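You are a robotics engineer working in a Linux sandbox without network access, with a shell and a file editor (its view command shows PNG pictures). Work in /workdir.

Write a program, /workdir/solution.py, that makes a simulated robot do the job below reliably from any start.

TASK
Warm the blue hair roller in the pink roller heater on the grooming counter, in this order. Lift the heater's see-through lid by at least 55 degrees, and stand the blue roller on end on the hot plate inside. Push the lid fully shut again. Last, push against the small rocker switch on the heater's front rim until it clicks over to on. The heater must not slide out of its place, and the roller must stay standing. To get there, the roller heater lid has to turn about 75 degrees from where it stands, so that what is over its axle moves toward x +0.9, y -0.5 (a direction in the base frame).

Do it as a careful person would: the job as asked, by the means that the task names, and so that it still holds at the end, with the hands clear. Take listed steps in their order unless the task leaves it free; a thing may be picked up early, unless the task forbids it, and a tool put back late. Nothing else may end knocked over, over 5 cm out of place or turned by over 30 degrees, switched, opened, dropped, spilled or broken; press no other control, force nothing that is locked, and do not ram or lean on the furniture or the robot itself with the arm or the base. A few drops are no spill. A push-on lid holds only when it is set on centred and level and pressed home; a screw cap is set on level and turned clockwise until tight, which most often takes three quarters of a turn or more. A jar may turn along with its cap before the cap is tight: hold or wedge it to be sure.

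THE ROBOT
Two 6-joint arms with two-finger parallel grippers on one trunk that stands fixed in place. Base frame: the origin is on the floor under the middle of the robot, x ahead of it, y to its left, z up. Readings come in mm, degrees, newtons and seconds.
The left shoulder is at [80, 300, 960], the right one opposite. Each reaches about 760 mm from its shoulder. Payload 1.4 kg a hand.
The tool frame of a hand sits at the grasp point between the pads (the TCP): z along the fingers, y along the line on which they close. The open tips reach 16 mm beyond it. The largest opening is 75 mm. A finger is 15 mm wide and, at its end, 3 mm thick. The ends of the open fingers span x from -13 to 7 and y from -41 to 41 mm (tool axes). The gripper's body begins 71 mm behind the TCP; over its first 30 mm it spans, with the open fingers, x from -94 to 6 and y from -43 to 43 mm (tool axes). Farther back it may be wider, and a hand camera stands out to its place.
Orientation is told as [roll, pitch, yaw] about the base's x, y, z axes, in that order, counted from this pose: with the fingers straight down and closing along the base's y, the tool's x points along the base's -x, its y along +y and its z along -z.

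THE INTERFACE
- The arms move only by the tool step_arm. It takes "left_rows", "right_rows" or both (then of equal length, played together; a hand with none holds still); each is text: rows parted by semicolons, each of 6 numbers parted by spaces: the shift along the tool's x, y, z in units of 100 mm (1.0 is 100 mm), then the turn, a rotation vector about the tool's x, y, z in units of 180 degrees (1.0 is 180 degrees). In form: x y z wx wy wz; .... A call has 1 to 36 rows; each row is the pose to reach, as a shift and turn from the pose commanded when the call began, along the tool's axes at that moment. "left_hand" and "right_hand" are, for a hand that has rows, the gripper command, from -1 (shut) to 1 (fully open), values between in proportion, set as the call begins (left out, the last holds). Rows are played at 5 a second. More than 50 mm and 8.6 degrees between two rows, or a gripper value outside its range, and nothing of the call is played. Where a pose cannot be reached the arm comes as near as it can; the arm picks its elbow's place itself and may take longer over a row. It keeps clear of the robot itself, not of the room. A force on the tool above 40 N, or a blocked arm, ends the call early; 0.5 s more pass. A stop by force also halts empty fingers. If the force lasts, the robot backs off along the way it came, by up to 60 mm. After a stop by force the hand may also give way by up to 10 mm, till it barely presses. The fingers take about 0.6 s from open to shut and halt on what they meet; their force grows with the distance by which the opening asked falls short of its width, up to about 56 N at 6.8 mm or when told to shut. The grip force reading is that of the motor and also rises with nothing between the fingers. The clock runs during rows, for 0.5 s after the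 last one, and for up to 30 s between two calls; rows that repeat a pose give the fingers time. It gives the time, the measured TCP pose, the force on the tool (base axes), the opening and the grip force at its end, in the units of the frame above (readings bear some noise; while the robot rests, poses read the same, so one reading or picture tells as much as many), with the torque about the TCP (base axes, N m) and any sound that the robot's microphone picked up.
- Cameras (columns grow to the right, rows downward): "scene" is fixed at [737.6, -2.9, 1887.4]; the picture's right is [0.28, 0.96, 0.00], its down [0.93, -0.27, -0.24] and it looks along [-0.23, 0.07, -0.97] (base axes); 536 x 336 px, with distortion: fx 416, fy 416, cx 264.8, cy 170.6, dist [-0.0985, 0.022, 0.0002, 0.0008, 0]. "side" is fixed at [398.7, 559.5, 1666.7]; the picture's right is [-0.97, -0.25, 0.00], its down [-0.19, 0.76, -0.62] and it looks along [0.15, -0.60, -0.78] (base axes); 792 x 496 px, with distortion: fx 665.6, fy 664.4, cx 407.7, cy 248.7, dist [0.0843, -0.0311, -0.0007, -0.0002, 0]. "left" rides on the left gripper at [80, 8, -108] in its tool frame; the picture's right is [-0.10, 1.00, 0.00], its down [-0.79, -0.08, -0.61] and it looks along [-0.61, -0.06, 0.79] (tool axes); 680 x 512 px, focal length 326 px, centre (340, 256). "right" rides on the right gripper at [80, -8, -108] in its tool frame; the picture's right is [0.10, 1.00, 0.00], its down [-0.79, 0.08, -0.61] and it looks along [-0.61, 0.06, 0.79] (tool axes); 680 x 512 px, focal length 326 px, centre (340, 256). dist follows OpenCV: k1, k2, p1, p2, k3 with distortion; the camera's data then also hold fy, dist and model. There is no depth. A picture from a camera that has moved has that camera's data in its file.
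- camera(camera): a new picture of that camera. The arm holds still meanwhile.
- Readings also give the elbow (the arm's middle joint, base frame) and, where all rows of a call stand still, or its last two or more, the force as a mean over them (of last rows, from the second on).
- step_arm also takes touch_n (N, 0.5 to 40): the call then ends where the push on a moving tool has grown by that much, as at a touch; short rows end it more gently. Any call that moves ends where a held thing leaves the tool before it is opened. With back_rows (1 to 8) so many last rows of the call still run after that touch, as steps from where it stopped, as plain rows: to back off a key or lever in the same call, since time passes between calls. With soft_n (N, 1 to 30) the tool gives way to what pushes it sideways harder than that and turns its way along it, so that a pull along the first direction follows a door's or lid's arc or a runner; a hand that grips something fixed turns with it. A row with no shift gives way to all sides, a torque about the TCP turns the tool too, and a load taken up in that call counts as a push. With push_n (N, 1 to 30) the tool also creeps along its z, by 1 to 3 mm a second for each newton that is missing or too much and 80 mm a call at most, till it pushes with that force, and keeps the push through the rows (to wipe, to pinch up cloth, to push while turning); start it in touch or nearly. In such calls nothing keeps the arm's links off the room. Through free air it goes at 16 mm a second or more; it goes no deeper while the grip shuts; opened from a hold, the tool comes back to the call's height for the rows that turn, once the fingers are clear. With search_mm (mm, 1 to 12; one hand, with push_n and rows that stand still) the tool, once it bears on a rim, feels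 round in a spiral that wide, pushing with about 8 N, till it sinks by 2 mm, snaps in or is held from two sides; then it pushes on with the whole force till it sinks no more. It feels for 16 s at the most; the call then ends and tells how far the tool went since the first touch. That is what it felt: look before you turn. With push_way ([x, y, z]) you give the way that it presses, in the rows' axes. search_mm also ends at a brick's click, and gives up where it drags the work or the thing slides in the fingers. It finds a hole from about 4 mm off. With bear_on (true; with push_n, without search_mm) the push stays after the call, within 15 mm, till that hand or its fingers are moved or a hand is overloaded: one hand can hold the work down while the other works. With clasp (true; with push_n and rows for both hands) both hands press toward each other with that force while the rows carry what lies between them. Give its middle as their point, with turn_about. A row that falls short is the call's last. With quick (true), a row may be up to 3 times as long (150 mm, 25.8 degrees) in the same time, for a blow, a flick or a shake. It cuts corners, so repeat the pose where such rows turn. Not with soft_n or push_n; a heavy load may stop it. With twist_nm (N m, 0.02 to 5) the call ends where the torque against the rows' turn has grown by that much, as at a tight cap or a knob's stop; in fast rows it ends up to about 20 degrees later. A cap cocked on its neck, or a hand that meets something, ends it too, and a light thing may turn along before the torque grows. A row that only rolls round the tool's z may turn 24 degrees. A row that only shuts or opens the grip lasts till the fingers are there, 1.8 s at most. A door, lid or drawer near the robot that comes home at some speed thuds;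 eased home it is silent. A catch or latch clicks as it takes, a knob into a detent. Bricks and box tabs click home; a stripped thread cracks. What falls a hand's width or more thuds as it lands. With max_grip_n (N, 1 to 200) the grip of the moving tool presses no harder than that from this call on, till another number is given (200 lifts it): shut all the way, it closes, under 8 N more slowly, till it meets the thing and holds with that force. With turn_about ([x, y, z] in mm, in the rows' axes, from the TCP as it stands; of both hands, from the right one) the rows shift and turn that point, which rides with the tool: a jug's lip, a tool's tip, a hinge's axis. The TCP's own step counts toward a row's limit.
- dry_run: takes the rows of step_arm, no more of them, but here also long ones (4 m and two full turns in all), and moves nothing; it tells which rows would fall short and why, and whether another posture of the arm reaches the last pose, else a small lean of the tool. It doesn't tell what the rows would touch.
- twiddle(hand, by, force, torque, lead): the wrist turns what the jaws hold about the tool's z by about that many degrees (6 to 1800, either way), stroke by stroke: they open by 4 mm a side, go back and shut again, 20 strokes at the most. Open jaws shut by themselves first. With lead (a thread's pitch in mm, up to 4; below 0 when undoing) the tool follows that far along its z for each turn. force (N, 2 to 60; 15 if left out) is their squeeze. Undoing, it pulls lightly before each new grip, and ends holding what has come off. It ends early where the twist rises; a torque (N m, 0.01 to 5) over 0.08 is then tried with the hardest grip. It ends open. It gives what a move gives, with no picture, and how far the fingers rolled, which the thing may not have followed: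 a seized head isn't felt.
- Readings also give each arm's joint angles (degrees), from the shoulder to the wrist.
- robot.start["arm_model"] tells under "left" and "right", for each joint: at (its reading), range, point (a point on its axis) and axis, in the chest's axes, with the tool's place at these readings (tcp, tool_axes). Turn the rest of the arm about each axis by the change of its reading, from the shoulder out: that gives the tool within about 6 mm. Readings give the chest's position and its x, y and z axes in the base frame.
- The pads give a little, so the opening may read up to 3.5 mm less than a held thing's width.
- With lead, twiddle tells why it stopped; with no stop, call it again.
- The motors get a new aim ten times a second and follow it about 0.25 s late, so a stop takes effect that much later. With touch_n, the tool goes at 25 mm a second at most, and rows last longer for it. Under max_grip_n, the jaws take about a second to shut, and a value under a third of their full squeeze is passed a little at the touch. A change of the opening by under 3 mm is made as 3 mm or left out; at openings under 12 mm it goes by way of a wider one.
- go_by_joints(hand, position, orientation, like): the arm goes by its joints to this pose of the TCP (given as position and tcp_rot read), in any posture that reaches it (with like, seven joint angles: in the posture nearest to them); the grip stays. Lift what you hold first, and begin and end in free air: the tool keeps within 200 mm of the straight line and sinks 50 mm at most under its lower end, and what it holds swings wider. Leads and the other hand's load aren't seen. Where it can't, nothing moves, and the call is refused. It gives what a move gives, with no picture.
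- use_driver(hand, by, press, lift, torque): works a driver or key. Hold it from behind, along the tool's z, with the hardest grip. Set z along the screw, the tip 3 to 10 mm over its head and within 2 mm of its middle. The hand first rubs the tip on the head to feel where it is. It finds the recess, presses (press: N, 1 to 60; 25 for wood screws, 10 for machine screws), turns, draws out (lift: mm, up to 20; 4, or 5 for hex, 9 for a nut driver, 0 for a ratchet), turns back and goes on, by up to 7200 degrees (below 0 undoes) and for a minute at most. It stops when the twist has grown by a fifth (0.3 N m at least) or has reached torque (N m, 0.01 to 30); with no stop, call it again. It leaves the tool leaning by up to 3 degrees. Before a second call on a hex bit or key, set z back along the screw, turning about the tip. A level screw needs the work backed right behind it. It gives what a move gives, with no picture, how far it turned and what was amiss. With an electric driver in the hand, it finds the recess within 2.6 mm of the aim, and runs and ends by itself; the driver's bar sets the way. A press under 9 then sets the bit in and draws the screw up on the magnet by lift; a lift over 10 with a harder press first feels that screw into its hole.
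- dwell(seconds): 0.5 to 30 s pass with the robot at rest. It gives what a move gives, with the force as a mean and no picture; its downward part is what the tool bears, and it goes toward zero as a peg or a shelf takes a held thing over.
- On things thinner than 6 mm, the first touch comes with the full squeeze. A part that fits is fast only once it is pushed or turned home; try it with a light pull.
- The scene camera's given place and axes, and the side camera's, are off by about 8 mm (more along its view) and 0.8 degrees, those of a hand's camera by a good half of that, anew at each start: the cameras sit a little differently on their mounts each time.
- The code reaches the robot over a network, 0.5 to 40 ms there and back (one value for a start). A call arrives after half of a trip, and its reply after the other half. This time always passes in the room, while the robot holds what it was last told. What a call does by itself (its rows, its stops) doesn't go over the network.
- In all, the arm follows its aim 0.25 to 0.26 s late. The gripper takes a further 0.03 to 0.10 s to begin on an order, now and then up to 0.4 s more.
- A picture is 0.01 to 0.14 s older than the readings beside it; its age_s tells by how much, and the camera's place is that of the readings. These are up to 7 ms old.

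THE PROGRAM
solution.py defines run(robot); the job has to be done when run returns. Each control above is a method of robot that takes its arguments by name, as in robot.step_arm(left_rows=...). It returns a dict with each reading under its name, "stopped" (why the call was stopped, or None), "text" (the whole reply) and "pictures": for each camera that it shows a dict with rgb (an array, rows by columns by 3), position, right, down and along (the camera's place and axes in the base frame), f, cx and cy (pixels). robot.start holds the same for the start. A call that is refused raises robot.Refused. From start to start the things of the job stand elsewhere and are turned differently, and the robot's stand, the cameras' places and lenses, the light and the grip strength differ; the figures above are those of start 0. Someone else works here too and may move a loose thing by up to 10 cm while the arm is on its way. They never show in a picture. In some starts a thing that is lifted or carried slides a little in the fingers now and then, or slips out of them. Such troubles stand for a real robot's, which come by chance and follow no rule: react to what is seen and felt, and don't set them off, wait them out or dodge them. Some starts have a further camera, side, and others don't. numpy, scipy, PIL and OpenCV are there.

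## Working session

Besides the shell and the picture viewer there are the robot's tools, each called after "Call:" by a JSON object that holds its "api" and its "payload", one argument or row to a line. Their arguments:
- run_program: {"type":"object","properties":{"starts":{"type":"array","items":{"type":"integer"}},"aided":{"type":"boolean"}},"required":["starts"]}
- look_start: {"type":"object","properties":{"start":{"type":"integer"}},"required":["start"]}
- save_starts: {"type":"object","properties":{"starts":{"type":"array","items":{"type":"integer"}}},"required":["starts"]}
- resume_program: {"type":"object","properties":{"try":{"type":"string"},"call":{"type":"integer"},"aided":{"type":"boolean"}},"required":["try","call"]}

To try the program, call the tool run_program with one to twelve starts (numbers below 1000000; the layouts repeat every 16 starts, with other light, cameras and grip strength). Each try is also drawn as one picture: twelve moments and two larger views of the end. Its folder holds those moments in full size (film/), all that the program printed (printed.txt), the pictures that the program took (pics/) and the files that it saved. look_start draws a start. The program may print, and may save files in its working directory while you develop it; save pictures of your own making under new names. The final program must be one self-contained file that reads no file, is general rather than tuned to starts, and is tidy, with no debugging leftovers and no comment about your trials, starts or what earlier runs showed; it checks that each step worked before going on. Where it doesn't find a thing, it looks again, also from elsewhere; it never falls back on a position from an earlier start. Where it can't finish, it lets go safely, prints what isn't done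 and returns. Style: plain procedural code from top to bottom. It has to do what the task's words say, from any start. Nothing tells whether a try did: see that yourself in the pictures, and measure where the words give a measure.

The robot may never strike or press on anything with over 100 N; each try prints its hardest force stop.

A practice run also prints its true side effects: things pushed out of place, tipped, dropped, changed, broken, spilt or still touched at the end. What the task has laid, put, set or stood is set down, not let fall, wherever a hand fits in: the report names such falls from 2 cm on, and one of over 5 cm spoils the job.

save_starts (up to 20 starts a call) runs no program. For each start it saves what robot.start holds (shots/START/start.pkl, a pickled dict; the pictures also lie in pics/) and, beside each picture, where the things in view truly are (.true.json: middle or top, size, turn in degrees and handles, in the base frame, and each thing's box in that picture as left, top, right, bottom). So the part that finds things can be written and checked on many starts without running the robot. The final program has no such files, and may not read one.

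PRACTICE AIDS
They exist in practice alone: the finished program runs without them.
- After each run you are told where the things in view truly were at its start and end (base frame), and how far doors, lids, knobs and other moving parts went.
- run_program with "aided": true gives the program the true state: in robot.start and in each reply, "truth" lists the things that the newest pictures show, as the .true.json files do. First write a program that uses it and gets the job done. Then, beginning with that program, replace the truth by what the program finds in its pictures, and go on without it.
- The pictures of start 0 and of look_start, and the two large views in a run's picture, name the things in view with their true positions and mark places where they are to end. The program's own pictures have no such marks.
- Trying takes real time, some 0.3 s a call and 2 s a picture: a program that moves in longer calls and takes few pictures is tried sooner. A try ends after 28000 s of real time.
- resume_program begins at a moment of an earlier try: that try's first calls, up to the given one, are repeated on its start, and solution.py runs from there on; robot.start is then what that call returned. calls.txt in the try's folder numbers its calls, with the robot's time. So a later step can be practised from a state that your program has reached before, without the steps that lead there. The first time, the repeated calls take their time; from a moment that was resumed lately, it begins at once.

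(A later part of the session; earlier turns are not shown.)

```bash
cd /workdir && cat src/e_roller.py
```

```text
# ---------------------------------------------------------------- the roller: where to take and put it

def best_placing(job, hand, held, leans=(0,)):
    """The best pose that stands the roller on the plate, and its merit.
    held is the roller's middle and axis in the tool's axes."""
    middle, axis = held
    best, most = None, -np.inf
    for x, y, lean in itertools.product(range(-6, 21, 6), range(-80, 41, 10), leans):
        spot = np.array([x, y, PLATE_MIDDLE[2]])
        merit = 10 - abs(y) / 12 - abs(x - 19) / 8 - lean ** 2 / 6
        if merit < most:
            continue
        axes = aim(heading_to(job, hand, spot), 30)
        axes = Rotation.align_vectors([UP], [axes @ axis])[0].as_matrix() @ axes @ turn("y", lean)
        goal = tool_pose(spot, axes, middle)
        reach = slack(job, hand, pose(HOVER * UP) @ goal)
        room = min(clearance(job, pose(rise * UP) @ goal, 2 * ROLLER_RADIUS + FINGER_ROOM)
                   for rise in (0, HOVER))
        merit += sum(2 * min(spare - 10, 0) + min(spare - 20, 0) / 4 for spare in (reach, room))
        if merit > most:
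            best, most = goal, merit
    return best, most


def best_laying(job, hand, held):
    """The best pose that lays the roller on the bare counter near the arm, slantwise, so
    that it can be taken in a grip that stands it up. None if there is no room."""
    middle, axis = held
    spots, room = job["bare"]
    distances = np.linalg.norm(spots[:, :2] - arm_foot(job, hand), axis=1)
    merits = np.minimum(room - 50, 0) / 2 + np.minimum(540 - distances, 0) / 4
    here = true_pose(job, hand)
    best, most = None, 3 * POOR_MERIT
    for index, slant, roll in itertools.product(np.argsort(-merits)[:12], (65, 115, -65, -115),
                                                range(-45, 46, 15)):
        spot = spots[index] + ROLLER_RADIUS * UP
        way = turn("z", heading_to(job, hand, spot) + slant)[:, 0]
        level = Rotation.align_vectors([way, -UP], [axis, UP], weights=[1000, 1])[0]
        goal = tool_pose(spot, (Rotation.from_rotvec(way * np.radians(roll)) * level).as_matrix(), middle)
        reach = min(slack(job, hand, pose(rise * UP) @ goal) for rise in (0, HOVER))
        merit = (merits[index] + 2 * min(reach - 15, 0) - apart(here, goal)[1] / 10
                 + 2 * min(clearance(job, goal, release_opening(hand)) - 8, 0))
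        if merit > most:
            best, most = goal, merit
    trace("laying", most)
    return best


def possible_grips(job, hand, middle, axis):
    """Poses within reach that take the roller by its side or its ends, with their merits."""
    lying = abs(axis[2]) < 0.7
    outward = heading_to(job, hand, middle)
    for heading, pitch, sign, by_ends in itertools.product(
            range(-45, 46, 15), range(23, 91, 3), (1, -1), {False, lying}):
        fingers = aim(outward + heading, pitch)[:, 2]
        across = np.cross(axis, fingers)
        if np.linalg.norm(across) < 0.4 or (by_ends and abs(axis @ fingers) > 0.2):
            continue
        closing = sign * (axis if by_ends else unit(across))
        axes = np.column_stack([unit(np.cross(closing, fingers)), closing, fingers])
        axes[:, 2] = np.cross(axes[:, 0], closing)
        upper_end = -axis if axis @ axes[:, 0] > 0 else axis
        rises = (0,) if by_ends else (-18, -10, 2, 10, 18) if lying else (2, 6, 10, 14, 18)
        for rise, depth in itertools.product(rises, (5, 10)):
            goal = tool_pose(middle + rise * upper_end, axes, (0, 0, depth))
            reach = slack(job, hand, goal)
            for play in (12, 7) if reach > 0 else ():
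                opening = min((ROLLER_HEIGHT if by_ends else 2 * ROLLER_RADIUS) + 2 * play, FULL_OPENING)
                room = clearance(job, goal, opening)
                if room > 0:
                    yield {"goal": goal, "opening": opening, "by_ends": by_ends,
                           "held": (apply(np.linalg.inv(goal), middle), axes.T @ upper_end),
                           "merit": (2 * min(reach - 15, 0) + 2 * min(room - 8, 0) - abs(rise) / 3
                                     - abs(heading) / 8 - (depth - 5) - (12 - play))}


def best_grip(job, hand, middle, axis):
    """The grip that does best at taking the roller and then standing it on the plate, or None."""
    best, most, placings = None, 3 * POOR_MERIT, {}
    for grip in sorted(possible_grips(job, hand, middle, axis), key=lambda grip: -grip["merit"]):
        if grip["merit"] + max([*placings.values(), 5]) < most:
            break
        onward = POOR_MERIT - 5
        if not grip["by_ends"] and -0.85 < grip["held"][1][2] < 0:
            kind = tuple(np.round(np.r_[grip["held"][0] / 3, grip["held"][1] * 20]))
            if kind not in placings:
                placings[kind] = best_placing(job, hand, grip["held"], LEANS[:1])[1]
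            onward = max(onward, placings[kind])
        if grip["merit"] + onward > most:
            best, most = grip, grip["merit"] + onward
    trace("grip", most, len(placings), *((best["merit"], best["by_ends"], *best["held"], best["goal"][:3, 2]) if best else ()))
    return best


# ---------------------------------------------------------------- the roller: taking and putting

def sight_roller(job, hand, near, view=None, axis=None, within=150):
    """The roller's middle and axis as the hand's camera sees them, or None."""
    picture, maps = view or hand_view(job, hand)
    camera = true_pose(job, hand) @ hand["mount"]
    guesses = [(UP, 3)] + [(turn("z", yaw)[0], 20) for yaw in range(0, 180, 30)]
    if axis is not None:
        guesses = [(axis, 15)]
    best, least = None, 1.5
    for border in blue_patches(maps, 300)[:4]:
        for guess, spread in guesses:
            middle, seen_axis, error = fit_roller(picture, maps, camera, border, near, guess, spread)
            if axis is None:
                lowest = (middle[2] - abs(seen_axis[2]) * ROLLER_HEIGHT / 2
                          - np.hypot(*seen_axis[:2]) * ROLLER_RADIUS)
                error += max(min(abs(lowest), abs(lowest - PLATE[1][2])) - 8, 0) / 20
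            if error < least and np.linalg.norm(middle - near) < within:
                best, least = (middle, seen_axis), error
    trace("roller", *(best or ()), least)
    return best


def over_plate(point, margin=0.0):
    return np.all(np.abs(point - PLATE_MIDDLE)[:2] < (PLATE[1] - PLATE_MIDDLE)[:2] - margin)


def stands_on_plate(roller):
    return (roller is not None and abs(roller[1][2]) > 0.95 and over_plate(roller[0])
            and abs(roller[0][2] - PLATE_MIDDLE[2]) < 15)


def look_at(job, hand, place):
    """Takes the hand's camera before a place; gives the roller as it is seen there, or None."""
    heading = heading_to(job, hand, place)
    goals = [pose(place * [1, 1, 0] - back * turn("z", heading + swing)[:, 0] + height * UP,
                  aim(heading + swing, pitch))
             for swing in (0, -25, 25) for back in (80, 110, 140) for height in (118, 150)
             for pitch in range(50, 25, -5)]
    travel(job, hand, max(goals, key=lambda goal: min(slack(job, hand, goal), 12)
                          + min(clearance(job, goal, FULL_OPENING), 30)), opening=FULL_OPENING)
    return sight_roller(job, hand, place)


def find_roller(job):
    """Gives a hand that has the roller in sight, the roller's middle and axis, and a grip
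    for it; None if no hand sees it and can take it."""
    for overview in overviews(job):
        to_heater, seen = np.linalg.inv(job["heater"]), False
        job["tall"] = [(apply(to_heater, foot), radius) for foot, radius in tall_things(*overview)]
        spots, room = bare_spots(*overview)
        job["bare"] = apply(to_heater, spots), room
        for place in apply(to_heater, np.reshape(roller_places(*overview), (-1, 3))):
            for name in ("left", "right") if place[1] > BASE[0][1] else ("right", "left"):
                hand = job["hands"][name]
                if np.linalg.norm(place[:2] - arm_foot(job, hand)) > ARM_REACH:
                    continue
                sight_heater(job, hand)
                roller = look_at(job, hand, place)
                if roller is not None:
                    grip, seen = best_grip(job, hand, *roller), True
                    if grip is not None:
                        return hand, roller, grip
                park(job, hand)
        if seen:
            break
    return None


def holds_roller(hand):
    return hand["held"] is not None and 24 < hand["opening"] < ROLLER_HEIGHT + 6


def release_opening(hand):
    return min(hand["opening"] + FINGER_ROOM, FULL_OPENING)


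def check_hold(job, hand, view=None):
    """Looks how the roller lies in the fingers now; whether it is still there."""
    tool, seen = true_pose(job, hand), None
    if holds_roller(hand):
        middle, axis = hand["held"]
        seen = sight_roller(job, hand, apply(tool, middle), view, tool[:3, :3] @ axis, within=35)
    else:
        hand["held"] = None
    if seen is not None:
        hand["held"] = apply(np.linalg.inv(tool), seen[0]), tool[:3, :3].T @ seen[1]
        trace("held", *hand["held"])
    return hand["held"] is not None


def pick_roller(job, hand, roller, grip):
    """Closes in on the roller, looking again at each stop, and lifts it; whether it is held."""
    goal, (middle, axis) = grip["goal"], roller
    for back in (65, 27, 0):
        stop = goal @ pose((0, 0, -back))
        if back > 50:
            travel(job, hand, stop, step=20, opening=grip["opening"])
        else:
            move(job, hand, stop, step=15)
        settle(job, hand, stop, within=3 if back else 2, tries=1 if back else 4)
        seen = sight_roller(job, hand, middle, within=30 if back > 50 else 15)
        state(job, hand, "approach")
        if seen is None or abs(seen[1] @ axis) < 0.9:
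            move(job, hand, goal @ pose((0, 0, -65)), step=15)
            return False
        seen_axis = seen[1] * np.sign(seen[1] @ axis)
        goal = nudged(goal, np.r_[seen[0] - middle, np.cross(axis, seen_axis) * UP], middle)
        middle, axis = seen[0], seen_axis
    settle(job, hand, goal, within=2, tries=2)
    set_fingers(job, hand, 0, max_grip_n=GRIP_FORCE)
    hand["taken_at"] = true_pose(job, hand)
    hand["held"] = apply(np.linalg.inv(hand["taken_at"]), middle), grip["held"][1]
    state(job, hand, "gripped", "scene")
    shift(job, hand, 50 * UP, step=12)
    state(job, hand, "lifted")
    return check_hold(job, hand)


def set_down(job, hand, goal):
    """Lowers the held roller at the goal until it bears, lets go and backs off."""
    middle = hand["held"][0]
    advance(job, hand, pose(14 * UP) @ goal, step=8)
    for _ in range(12):
        before = true_pose(job, hand)
        short = apply(goal, middle) - apply(before, middle)
        near = short[2] > -5
        state(job, hand, "lower %.1f" % -short[2], "scene")
        shift(job, hand, 5 * pressing_way(goal) if near else np.append(np.clip(0.7 * short[:2], -3, 3), -5),
              step=5, rest=0)
        stalled = before[2, 3] - true_pose(job, hand)[2, 3] < 1
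        if not holds_roller(hand) or (stalled and (near or (hand["read"] - hand["aim"])[2, 3] > 22)):
            break
    tool = true_pose(job, hand)
    state(job, hand, "down", "scene")
    set_fingers(job, hand, release_opening(hand))
    hand["held"] = None
    state(job, hand, "released", "scene")
    shift(job, hand, -40 * tool[:3, 2] + 20 * UP, step=10, rest=0)
    move(job, hand, pose(-70 * tool[:3, 2] + 40 * UP) @ tool, step=20)
    return apply(tool, middle)


def put_at(job, hand, goal):
    """Carries the held roller over the goal and sets it down there."""
    travel(job, hand, pose(HOVER * UP) @ goal, step=20)
    if check_hold(job, hand):
        set_down(job, hand, goal)


def place_roller(job, hand):
    """Carries the held roller to the plate and sets it down; gives it as it is seen then.
    Held so that it cannot be stood up, it is laid down for a better grip instead."""
    goal, merit = best_placing(job, hand, hand["held"], LEANS)
    trace("placing", merit, goal[:3, 3], goal[:3, 2])
    if merit < POOR_MERIT:
        laying = best_laying(job, hand, hand["held"])
        return put_at(job, hand, hand["taken_at"] if laying is None else laying)
    hover = pose(HOVER * UP) @ goal
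    heading = heading_to(job, hand, goal[:3, 3])
    before_heater = pose(hover[:3, 3] + turn("z", heading) @ (-100, 0, 25), aim(heading, 33))
    if not over_plate(true_pose(job, hand)[:3, 3], -30):
        travel(job, hand, before_heater, step=20)
        view = hand_view(job, hand)
        known = register(job, hand, view, afresh=True)
        if not check_hold(job, hand, view):
            return None
        if not known:
            return put_at(job, hand, hand["taken_at"])
        state(job, hand, "carry")
    move(job, hand, hover, step=20)
    view = hand_view(job, hand)
    register(job, hand, view)
    if not check_hold(job, hand, view):
        return None
    goal = best_placing(job, hand, hand["held"], LEANS)[0]
    middle = set_down(job, hand, goal)
    view = hand_view(job, hand)
    register(job, hand, view)
    state(job, hand, "left standing")
    return sight_roller(job, hand, middle, view)


def load_roller(job):
    """The right hand reaches the roller and the plate's near end, the left hand the plate's
    middle, so it mostly takes both in turn; and more turns if the roller is lost on the way."""
    left, turns_on_plate, misses = job["hands"]["left"], 0, 0
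    for _ in range(10):
        found = find_roller(job)
        misses += found is None
        if found is not None:
            hand, roller, grip = found
            turns_on_plate += stands_on_plate(roller)
            roller = place_roller(job, hand) if pick_roller(job, hand, roller, grip) else None
            if stands_on_plate(roller) and hand is left:
                return
            park(job, hand)
        if found is None or turns_on_plate >= 2:
            if stands_on_plate(sight_roller(job, left, PLATE_MIDDLE, sight_heater(job, left))):
                return
            park(job, left)
        if misses == 3:
            break
    raise Unfinished("no hand gets the roller to stand on the hot plate")


# ---------------------------------------------------------------- the job

def let_go(job):
    """Puts back what a hand still holds, and takes both hands away."""
    for hand in job["hands"].values():
        try:
            if holds_roller(hand):
                put_at(job, hand, hand["taken_at"])
            park(job, hand)
        except job["robot"].Refused as refusal:
            print("The", hand["name"], "hand could not be taken away:", refusal)


def run(robot):
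    job = begin(robot)
    left = job["hands"]["left"]
    steps = ["open the lid", "stand the roller on the hot plate", "shut the lid", "switch on"]
    done = 0
    try:
        for hand in job["hands"].values():
            get_ready(job, hand)
        find_heater(job)
        for _ in range(2):
            done = 0
            open_lid(job, left)
            done = 1
            load_roller(job)
            done = 2
            through_lid = sight_roller(job, left, PLATE_MIDDLE, close_lid(job, left))
            if through_lid is None or abs(through_lid[1][2]) > 0.7:
                break
        done = 3
        switch_on(job, left)
    except (Unfinished, robot.Refused) as trouble:
        let_go(job)
        print("Not done: %s (%s)." % (", ".join(steps[done:]), trouble))
```

```bash
cd /workdir && cat src/b_vision.py
```

```text
# ---------------------------------------------------------------- pictures

def camera_pose(picture):
    axes = np.column_stack([picture[key] for key in ("right", "down", "along")])
    return pose(picture["position"], Rotation.from_matrix(axes).as_matrix())


def project(picture, camera, points):
    seen = (np.asarray(points, float) - camera[:3, 3]) @ camera[:3, :3]
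    depth = np.maximum(seen[..., 2], 1.0)
    x, y = seen[..., 0] / depth, seen[..., 1] / depth
    if "dist" in picture:
        k1, k2, p1, p2, k3 = picture["dist"]
        r2 = np.minimum(x * x + y * y, 1.5)
        scale = 1 + r2 * (k1 + r2 * (k2 + r2 * k3))
        x, y = (x * scale + 2 * p1 * x * y + p2 * (r2 + 2 * x * x),
                y * scale + 2 * p2 * x * y + p1 * (r2 + 2 * y * y))
    return np.stack([picture["f"] * x + picture["cx"],
                     picture.get("fy", picture["f"]) * y + picture["cy"]], -1)


def sight_lines(picture, camera, pixels):
    lens = np.array([[picture["f"], 0, picture["cx"]],
                     [0, picture.get("fy", picture["f"]), picture["cy"]], [0, 0, 1.0]])
    flat = cv2.undistortPoints(np.asarray(pixels, float).reshape(-1, 1, 2), lens,
                               np.array(picture.get("dist", [0] * 5), float))[:, 0]
    return unit(np.c_[flat, np.ones(len(flat))] @ camera[:3, :3].T)


def at_height(picture, camera, pixels, height):
    lines = sight_lines(picture, camera, pixels)
    return camera[:3, 3] + lines * ((height - camera[2, 3]) / np.minimum(lines[:, 2:], -1e-3))


def sample(image, pixels, outside=0.0):
    return map_coordinates(image, [pixels[..., 1], pixels[..., 0]], order=1, cval=outside)


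def colour_maps(picture):
    """Colour measures that hardly depend on the light, and what is free to be seen."""
    level = np.log(cv2.GaussianBlur(picture["rgb"].astype(np.float32), (0, 0), 0.8) + 8)
    red, green, blue = level[..., 0], level[..., 1], level[..., 2]
    pink = red + blue - 2 * green
    pink -= np.percentile(pink, 25)
    blueness = blue - np.maximum(red, green)
    blueness -= np.median(blueness)
    light = level.mean(2)
    robot = ((light < np.median(light[:300]) - 0.55) & (cv2.GaussianBlur(pink, (0, 0), 2) < 0.2)
             & (blueness < 0.28)).astype(np.uint8)
    robot = cv2.morphologyEx(robot, cv2.MORPH_OPEN, np.ones((5, 5), np.uint8))
    covered = robot | cv2.erode((blueness > 0.3).astype(np.uint8), np.ones((3, 3), np.uint8))
    free = 1 - cv2.dilate(covered, np.ones((9, 9), np.uint8))
    return {"pink": pink, "red": red, "blue": blueness, "teal": green - red, "light": light,
            "robot": robot, "free": free.astype(np.float32)}


def peak_offsets(steps, strength):
    """Where each row of strength peaks, finer than the steps, and how high."""
    rows = np.arange(len(strength))
    best = (strength * (1 - 0.3 * (steps / steps[-1]) ** 2)).argmax(1)
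    inner = np.clip(best, 1, len(steps) - 2)
    before, peak, after = (strength[rows, inner + k] for k in (-1, 0, 1))
    shift = 0.5 * (before - after) / np.minimum(before - 2 * peak + after, -1e-6)
    sound = (best == inner) & (before > 0) & (after > 0)
    return steps[inner] + np.clip(shift, -1, 1) * (steps[1] - steps[0]), peak * sound


def fit_mount(picture, told, opening):
    """The hand camera's true pose on its tool, from the outline of the fingers."""
    points, ways = [], []
    for side in (1, -1):
        corners = (FINGER + [0, opening / 2, 0]) * [1, side, 1]
        for start, end, count in zip(corners, corners[1:], (14, 4, 4, 8, 14)):
            points.extend(np.linspace(start, end, count + 4)[2:-2])
            ways.extend([unit(end - start) * side] * count)
    points, ways = np.array(points), np.array(ways)
    light = np.sqrt(cv2.GaussianBlur(picture["rgb"].astype(np.float32).mean(2), (0, 0), 0.7))
    spread = np.array([4, 4, 4, 0.005, 0.005, 0.005])
    change = np.zeros(6)
    for width in (32, 16, 8, 5, 3):
        camera = nudged(told, change, told[:3, 3])
        pixels = project(picture, camera, points)
        normals = unit(project(picture, camera, points + ways) - pixels)[:, ::-1] * [1, -1]
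        steps = np.arange(-width, width + 0.1, 0.5)
        across = pixels[:, None] + steps[None, :, None] * normals[:, None]
        offsets, strength = peak_offsets(steps, sample(light, across + normals[:, None])
                                         - sample(light, across - normals[:, None]))
        found, good = pixels + offsets[:, None] * normals, strength > 0.6

        def misfit(trial):
            off = project(picture, nudged(told, trial, told[:3, 3]), points) - found
            return np.r_[(off * normals).sum(1) * good / 0.7, trial / spread]

        change = least_squares(misfit, change, loss="soft_l1", x_scale=spread).x
    matched = good & (np.abs(misfit(change)[:-6]) < 1.5)
    return nudged(told, change, told[:3, 3]) if matched.mean() > 0.7 else None


# ---------------------------------------------------------------- the heater's outline

# How the picture changes across an edge, from the part outward.
PINK_FALLS, PINK_RISES, LIGHT_FALLS = 0, 1, 2


def box_outline(box, eye, motion=np.eye(4), spacing=4.0, upright_only=False):
    """Points on the outline of a rounded box seen from eye, with outward normals."""
    radius = box[2]
    low, high = np.array(box[0], float) + radius, np.array(box[1], float) - radius
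    if upright_only:
        low[2], high[2] = box[0][2] + 2, box[1][2] - 2
    eye = apply(np.linalg.inv(motion), eye)
    points, normals = [np.zeros((0, 3))], [np.zeros((0, 3))]
    for along in ((2,) if upright_only else (0, 1, 2)):
        others = [(along + 1) % 3, (along + 2) % 3]
        for signs in itertools.product((-1, 1), repeat=2):
            start = low.copy()
            start[others] = np.where(np.array(signs) > 0, high[others], low[others])
            end = start.copy()
            end[along] = high[along]
            facing = (eye - start)[others] * signs > 0
            if facing[0] != facing[1]:
                normal = unit(np.cross(end - start, start - eye))
                normal *= np.sign(normal[others] @ signs)
                points.append(spaced(start, end, spacing) + radius * normal)
                normals.append(np.tile(normal, (len(points[-1]), 1)))
    return apply(motion, np.vstack(points)), np.vstack(normals) @ motion[:3, :3].T


def spaced(start, end, spacing):
    count = int(np.linalg.norm(end - start) / spacing) + 1
    return start + np.outer((np.arange(count) + 0.5) / count, end - start)


def top_edges(box, eye, near):
    """Points on the near or the far top edges of a box, with normals that point up."""
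    low, high = np.array(box[0], float), np.array(box[1], float)
    points, normals = [np.zeros((0, 3))], [np.zeros((0, 3))]
    for across, sign in itertools.product((0, 1), (-1, 1)):
        start, end = low + 12, high - 12
        start[2] = end[2] = box[1][2]
        start[across] = end[across] = (high if sign > 0 else low)[across]
        if (eye - start)[across] * sign * (1 if near else -1) > 15:
            normal = unit(np.cross(end - start, start - eye))
            points.append(spaced(start, end, 4.0))
            normals.append(np.tile(normal * np.sign(normal[2]), (len(points[-1]), 1)))
    return np.vstack(points), np.vstack(normals)


def heater_outline(eye, lid_angle, rocker_angle, from_afar=False):
    """The heater's edges that show from eye: points, outward normals and kinds."""
    lid = swung(HINGE, lid_angle)
    parts = []

    def add(edges, kind, shown):
        points, normals = edges
        keep = shown(points + 3 * normals)
        parts.append((points[keep], normals[keep], np.full(keep.sum(), kind)))

    def behind(box, points, motion=np.eye(4)):
        return hidden_by(box, eye, points, motion)

    add(box_outline(BASE, eye), PINK_FALLS, lambda p: ~behind(TRAY, p) & ~behind(LID, p, lid))
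    add(box_outline(TRAY, eye, upright_only=True), PINK_FALLS,
        lambda p: ~behind(BASE, p) & ((lid_angle < 5) | ~behind(LID, p, lid)))
    add(box_outline(ROCKER, eye, swung(ROCKER_PIVOT, rocker_angle), 2.0), PINK_RISES,
        lambda p: (behind(BASE, p) | behind(TRAY, p)) & (eye[0] < 0) & (p[:, 2] > 33))
    if lid_angle < 5:
        front_wall = (TRAY[0], (TRAY[0][0] + 1, TRAY[1][1], TRAY[1][2]))
        add(top_edges(TRAY, eye, near=True), LIGHT_FALLS, lambda p: ~behind(TAB, p))
        add(box_outline(TAB, eye, lid, 2.0), LIGHT_FALLS,
            lambda p: behind(LID, p, lid) & ~behind(front_wall, p))
    else:
        opening = (np.add(TRAY[0], (8, 8, 30)), np.add(TRAY[1], (-8, -8, 0)))
        add(top_edges(WELL, eye, near=True), PINK_FALLS, lambda p: behind(PLATE, p))
        add(top_edges(PLATE, eye, near=False), PINK_RISES, lambda p: behind(opening, p))
        add(top_edges(RIM, eye, near=False), PINK_FALLS,
            lambda p: ~behind(LID, p, lid) & ~behind(BASE, p))
    if from_afar:
        add(box_outline(LID, eye, lid), PINK_FALLS,
            lambda p: ~behind(BASE, p) & ~behind(TRAY, p) & ~behind(TAB, p, lid))
    return tuple(np.concatenate(column) for column in zip(*parts))


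def outline_in_picture(picture, camera, points, normals):
    """Pixels of outline points and the outline's normals there."""
    pixels = project(picture, camera, points)
    along = unit(np.cross(normals, points - camera[:3, 3]))
    across = unit(project(picture, camera, points + along) - pixels)[:, ::-1] * [1, -1]
    outward = project(picture, camera, points + normals) - pixels
    return pixels, across * np.sign((outward * across).sum(1))[:, None]


def match_edges(picture, maps, camera, outline, width):
    """Looks for the outline within width pixels; gives the points, pixels and normals
    of what was found, and how many points were free to be seen."""
    points, normals, kinds = outline
    pixels, across = outline_in_picture(picture, camera, points, normals)
    steps = np.arange(-width - 3, width + 3.1, 0.5)
    strips = (pixels[:, None, None] + steps[:, None, None] * across[:, None, None]
              + np.arange(-2, 3)[:, None] * (across[:, ::-1] * [1, -1])[:, None, None])
    pink, red, free = (sample(maps[key], strips).mean(2) for key in ("pink", "red", "free"))
    kinds = kinds[:, None]
    level = np.where(kinds == LIGHT_FALLS, red, np.where(kinds == PINK_RISES, -pink, pink))
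    beside_pink = np.where(kinds == PINK_RISES, pink[:, 12:], pink[:, :-12]) > 0.15
    clear = np.minimum(free[:, 3:-9], free[:, 9:-3]) > 0.99
    offsets, strength = peak_offsets(steps[6:-6],
                                     (level[:, 3:-9] - level[:, 9:-3]) * beside_pink * clear)
    good = strength > 0.06
    found = pixels + offsets[:, None] * across
    return points[good], found[good], across[good], clear[:, clear.shape[1] // 2].sum()


def match_lamps(picture, maps, camera, width):
    """Looks for the green and the red lamp; gives them in the form of match_edges."""
    points, found, across = [], [], []
    size = 2 * width + 5
    for lamp, sign in LAMPS:
        x, y = np.round(project(picture, camera, lamp)).astype(int)
        window = np.s_[max(y - size, 0):max(y + size + 1, 0), max(x - size, 0):max(x + size + 1, 0)]
        patch, free = maps["pink"][window], maps["free"][window]
        if patch.shape != (2 * size + 1, 2 * size + 1) or not free[size, size]:
            continue
        patch = sign * (patch - np.median(patch)) * free
        labels = cv2.connectedComponents((patch > patch.max() / 2).astype(np.uint8))[1]
        spot = np.argwhere(labels == labels.flat[patch.argmax()])
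        if patch.max() > 0.2 and len(spot) < 150:
            points += [lamp] * 10
            found += [spot.mean(0)[::-1] + [x - size, y - size]] * 10
            across += [(1, 0), (0, 1)] * 5
    return np.reshape(points, (-1, 3)), np.reshape(found, (-1, 2)), np.reshape(across, (-1, 2))


def best_guesses(picture, maps, camera, about, outline, guesses, count):
    """Those of many small camera motions that lay the outline best on the picture's edges."""
    points, normals, kinds = outline
    across = outline_in_picture(picture, camera, points, normals)[1]
    across[kinds == PINK_RISES] *= -1
    blur = picture["f"] / 110 if "dist" not in picture else 1.5
    pink = cv2.GaussianBlur(((maps["pink"] > 0.17) & (maps["pink"] < 0.9)).astype(np.float32),
                            (0, 0), blur)
    slopes = []
    for key in ("pink", "red"):
        slope = np.dstack(np.gradient(cv2.GaussianBlur(maps[key], (0, 0), blur))[::-1])
        weight = np.minimum(2 * pink, 1) * maps["free"] / np.sqrt((slope ** 2).sum(2) + 0.015 ** 2)
        slopes.append(np.pad(slope * weight[..., None], ((1, 1), (1, 1), (0, 0))))
    moved = about + np.einsum("kji,knj->kni", Rotation.from_rotvec(guesses[:, 3:]).as_matrix(),
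                              points - about - guesses[:, None, :3])
    pixels = project(picture, camera, moved)
    x, y = (np.clip(np.round(pixels[..., k]) + 1, 0, slopes[0].shape[1 - k] - 1).astype(int)
            for k in (0, 1))
    agree = -(np.array(slopes)[(kinds == LIGHT_FALLS).astype(int), y, x] * across).sum(2)
    score = (np.maximum(agree, 0) ** 2).sum(1)
    best = []
    for _ in range(count):
        index = score.argmax()
        best.append(guesses[index])
        score[np.median(np.abs(pixels - pixels[index]).max(2), axis=1) < 4 * blur] = -1
    return best


def fit_heater(picture, maps, camera, about, spread, outline_from, guesses=None):
    """The motion of the camera about a point that explains the heater in the picture.
    Gives the motion, its standard deviations, and the count and share of matched edges."""
    starts = [np.zeros(6)]
    if guesses is not None:
        starts = best_guesses(picture, maps, camera, about, outline_from(camera[:3, 3]), guesses, 4)
    best = (np.zeros(6), spread, 0, 0.0)
    for change in starts:
        for width in ((6, 4, 3, 3) if "dist" in picture else (14, 10, 8, 5, 3, 3)):
            now = nudged(camera, change, about)
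            *edges, in_view = match_edges(picture, maps, now, outline_from(now[:3, 3]), width)
            points, found, across = (np.concatenate(pair) for pair in
                                     zip(edges, match_lamps(picture, maps, now, width)))

            def pixel_misfit(trial):
                off = project(picture, nudged(camera, trial, about), points) - found
                return (off * across).sum(1)

            def misfit(trial):
                off = pixel_misfit(trial) / (width / 4)
                return np.r_[0.5 * np.sign(off) * np.sqrt(np.log1p(off ** 2)), trial / spread]

            result = least_squares(misfit, change, x_scale=spread)
            change = result.x
        matched = np.abs(pixel_misfit(change)) < 1.2
        if matched.sum() > best[2]:
            doubt = np.sqrt(np.diag(np.linalg.inv(result.jac.T @ result.jac)))
            best = (change, doubt, matched.sum(), matched[:len(edges[0])].sum() / max(in_view, 1))
    return best


def counter_plan(height):
    """A grid of points 5 mm apart, at a height over the counter (base frame)."""
    xs, ys = np.meshgrid(np.arange(300, 1100, 5.0), np.arange(-750, 750, 5.0), indexing="ij")
    return np.dstack([xs, ys, np.full(xs.shape, COUNTER_Z + height)])


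def heater_from_afar(picture, maps, camera, lid_angle):
    """The heater's pose on the counter in an overview, or None."""
    plan = counter_plan(50)
    xs, ys = plan[..., 0], plan[..., 1]
    pink = (sample(maps["pink"], project(picture, camera, plan)) > 0.14).astype(np.float32)
    around = np.dstack(np.meshgrid(*[np.arange(-180, 181, 5.0)] * 2, indexing="ij"))
    yaws = np.arange(-90, 90, 6)
    scores = []
    for yaw in yaws:
        beyond = (np.abs(around @ turn("z", yaw)[:2, :2]) - BASE[1][:2]).max(2)
        shape = (beyond < 0) - 1.0 * ((beyond > 10) & (beyond < 45))
        scores.append(cv2.filter2D(pink, -1, shape / (beyond < 0).sum(),
                                   borderType=cv2.BORDER_CONSTANT))
    scores = np.array(scores) * (xs < FARTHEST_X)
    small = np.arange(-20, 21, 5)
    guesses = np.array([[x, y, 0, 0, 0, np.radians(yaw)]
                        for x in small for y in small for yaw in (-9, -6, -3, 0, 3, 6, 9)])
    best, most = None, 0
    for _ in range(3):
        k, i, j = np.unravel_index(scores.argmax(), scores.shape)
        if scores[k, i, j] < 0.5:
            break
        heater = pose([xs[i, j], ys[i, j], COUNTER_Z], turn("z", yaws[k]))
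        change, _, count, share = fit_heater(
            picture, maps, np.linalg.inv(heater) @ camera, np.zeros(3),
            np.array([20, 20, 3, 0.01, 0.01, 0.1]),
            lambda eye: heater_outline(eye, lid_angle, ROCKER_OFF, from_afar=True), guesses)
        trace("afar", yaws[k], scores[k, i, j], change[:3], count, share)
        if count > max(most, 80) and share > 0.45:
            flat = nudged(np.eye(4), change * [1, 1, 0, 0, 0, 1], np.zeros(3))
            best, most = heater @ np.linalg.inv(flat), count
        scores[:, np.hypot(xs - xs[i, j], ys - ys[i, j]) < 120] = 0
    return best


def edge_score(picture, maps, camera, outline):
    """How well an outline lies on edges of the picture."""
    points, normals, kinds = outline
    pixels, across = outline_in_picture(picture, camera, points, normals)
    inner, outer = pixels - 1.5 * across, pixels + 1.5 * across
    pink, red = (sample(maps[key], inner) - sample(maps[key], outer) for key in ("pink", "red"))
    step = np.choose(kinds, [pink, -pink, red])
    beside_pink = sample(maps["pink"], np.where(kinds[:, None] == PINK_RISES, outer, inner)) > 0.12
    return np.sum(np.tanh(np.maximum(step, 0) / 0.2) ** 2 * beside_pink
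                  * (sample(maps["free"], pixels) > 0.99))


def lid_outline(eye, angle):
    lid = swung(HINGE, angle)
    points, normals = box_outline(LID, eye, lid)
    keep = ~(hidden_by(BASE, eye, points) | hidden_by(TRAY, eye, points)
             | hidden_by(TAB, eye, points, lid))
    tab, tab_normals = box_outline(TAB, eye, lid, 1.0)
    on_lid = hidden_by(LID, eye, tab + 2 * tab_normals, lid)
    return (np.vstack([points[keep], tab]), np.vstack([normals[keep], tab_normals]),
            np.r_[np.full(keep.sum(), PINK_FALLS), np.where(on_lid, LIGHT_FALLS, PINK_FALLS)])


def lid_angle_seen(picture, maps, camera):
    angles = np.arange(-2, 97, 0.5)
    scores = [edge_score(picture, maps, camera, lid_outline(camera[:3, 3], a)) for a in angles]
    return angles[np.argmax(gaussian_filter1d(scores, 1.0, mode="nearest"))]


def rocker_angle_seen(picture, maps, camera):
    """From the front, the white rocker covers more of the picture when it is on."""
    shapes = []
    for angle in (ROCKER_OFF, ROCKER_ON):
        corners = apply(swung(ROCKER_PIVOT, angle), list(itertools.product(*zip(*ROCKER[:2]))))
        corners[:, 2] = np.maximum(corners[:, 2], BASE[1][2])
        hull = cv2.convexHull(np.round(project(picture, camera, corners)).astype(np.int32))
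        shapes.append(cv2.fillConvexPoly(np.zeros(maps["pink"].shape, np.uint8), hull, 1))
    off, on = shapes
    around = cv2.dilate(on, np.ones((15, 15), np.uint8)) > cv2.dilate(on, np.ones((7, 7), np.uint8))
    if not (on > off).any():
        return ROCKER_OFF
    white = maps["pink"] < (np.median(maps["pink"][around]) + np.median(maps["pink"][off > 0])) / 2
    trace("rocker", white[on > off].mean(), white[off > 0].mean())
    return ROCKER_ON if white[on > off].mean() > 0.45 else ROCKER_OFF


# ---------------------------------------------------------------- the roller's outline

def blue_patches(maps, smallest):
    """The borders of the blue patches, the largest first, without their paler reflections."""
    blue = maps["blue"]
    count, labels, stats, _ = cv2.connectedComponentsWithStats((blue > 0.22).astype(np.uint8))
    patches = []
    for label in sorted(range(1, count), key=lambda k: -stats[k, cv2.CC_STAT_AREA])[:30]:
        inside = labels == label
        level = np.percentile(blue[inside], 75)
        core = cv2.morphologyEx((inside & (blue > 0.78 * level)).astype(np.uint8), cv2.MORPH_OPEN,
                                np.ones((3, 3), np.uint8))
        patch = cv2.dilate(core, np.ones((5, 5), np.uint8)) & (blue > 0.48 * level)
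        if level > 0.32 and patch.sum() >= smallest:
            borders = cv2.findContours(patch, cv2.RETR_EXTERNAL, cv2.CHAIN_APPROX_NONE)[0]
            patches.append(max(borders, key=cv2.contourArea)[:, 0].astype(float))
    return patches


def hidden_by_heater(eye, points):
    """Whether the heater's base or a wall of its tray may stand between the eye and the points."""
    top = TRAY[1][2] + 3
    tray = (TRAY[0], (*TRAY[1][:2], top))
    mouth = ((*WELL[0][:2], top), (*WELL[1][:2], top + 0.1))
    base, tray, mouth = (hidden_by(box, eye, points, stop=True) for box in (BASE, tray, mouth))
    return (base | tray) & ~mouth


def fit_roller(picture, maps, camera, border, near, axis, tilt_spread):
    """Fits a cylinder into the planes that touch a patch's border; it may reach beyond them
    where the fingers or the tray hide it. Gives its middle, its axis and the misfit in pixels."""
    eye, lines = camera[:3, 3], sight_lines(picture, camera, border)
    toward = unit(lines.mean(0))
    sideways = np.linalg.svd(toward[None])[2][1:]
    angles = np.radians(np.arange(0, 360, 7.5))
    ways = np.c_[np.cos(angles), np.sin(angles)] @ sideways
    reach = (lines @ ways.T / (lines @ toward)[:, None]).max(0)
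    planes = unit(ways - reach[:, None] * toward)
    tilts = np.linalg.svd(axis[None])[2][1:]

    def touching(state):
        now = unit(axis + state[3:] @ tilts)
        along = (planes @ now)[:, None]
        return (state[:3] + np.sign(along) * now * ROLLER_HEIGHT / 2
                + unit(planes - along * now) * ROLLER_RADIUS)

    def beyond(state):
        return (((touching(state) - eye) * planes).sum(1) * picture["f"]
                / np.linalg.norm(state[:3] - eye))

    def misfit(state):
        off = beyond(state)
        softened = np.where(off > 0, 2 * np.sqrt(np.log1p((off / 2) ** 2)) * weight, off)
        return np.r_[softened, 2 * state[3:] / np.radians(tilt_spread)]

    state = np.r_[eye + min(np.linalg.norm(near - eye), 27 / reach.mean()) * toward, 0, 0]
    open_view = 1.0 - cv2.dilate(maps["robot"], np.ones((7, 7), np.uint8))
    for _ in range(3):
        weight = ((sample(open_view, project(picture, camera, touching(state))) > 0.5)
                  & ~hidden_by_heater(eye, touching(state)))
        state = least_squares(misfit, state, x_scale=[1, 1, 1, 0.03, 0.03]).x
    error = np.sqrt((misfit(state) ** 2).sum() / max(weight.sum() - 5, 1))
    return state[:3], unit(axis + state[3:] @ tilts), error


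def roller_places(picture, maps, camera):
    """Places of blue things of the roller's size in an overview, the likeliest first."""
    found = []
    for border in blue_patches(maps, 40):
        middle = (border.min(0) + border.max(0)) / 2
        place = at_height(picture, camera, middle, COUNTER_Z + ROLLER_HEIGHT / 2)[0]
        size = (np.sqrt(cv2.contourArea(cv2.convexHull(border.astype(np.float32))))
                * np.linalg.norm(place - camera[:3, 3]) / picture["f"])
        trace("blue", place, size)
        if NEAREST_X < place[0] < FARTHEST_X and abs(place[1]) < 650 and 22 < size < 70:
            found.append((abs(size - 40), place))
    return [place for _, place in sorted(found, key=lambda entry: entry[0])]


def tall_things(picture, maps, camera):
    """The feet and radii of the teal toothbrush and beaker in an overview."""
    teal = (maps["teal"] > np.median(maps["teal"]) + 0.28) & (maps["blue"] < 0.3)
    under_camera, things = np.append(camera[:2, 3], COUNTER_Z), []
    for border in cv2.findContours(teal.astype(np.uint8), cv2.RETR_EXTERNAL, cv2.CHAIN_APPROX_NONE)[0]:
        outline = at_height(picture, camera, border[:, 0], COUNTER_Z) - under_camera
        radius = np.clip(min(cv2.minAreaRect(outline[:, :2].astype(np.float32))[1]) / 2, 14, 45)
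        foot = (under_camera + outline[np.linalg.norm(outline, axis=1).argmin()]
                + radius * unit(outline.mean(0)))
        if len(border) > 25 and NEAREST_X < foot[0] < FARTHEST_X + 50:
            things.append((foot, radius))
    return things


def bare_spots(picture, maps, camera):
    """Points of the counter where nothing lies, and the room around each."""
    plan = counter_plan(0)
    pixels = project(picture, camera, plan)
    even = ((np.hypot(*np.gradient(sample(maps["light"], pixels))) < 0.09)
            & (np.abs(sample(maps["pink"], pixels, 1)) < 0.11)
            & (np.abs(sample(maps["teal"], pixels) - np.median(maps["teal"])) < 0.2))
    labels = cv2.connectedComponents(even.astype(np.uint8), connectivity=4)[1]
    counter = labels == np.bincount(labels[even], minlength=1).argmax()
    room = 5 * cv2.distanceTransform((counter & even).astype(np.uint8), cv2.DIST_L2, 5)[::3, ::3]
    return plan[::3, ::3][room > 30], room[room > 30]
```

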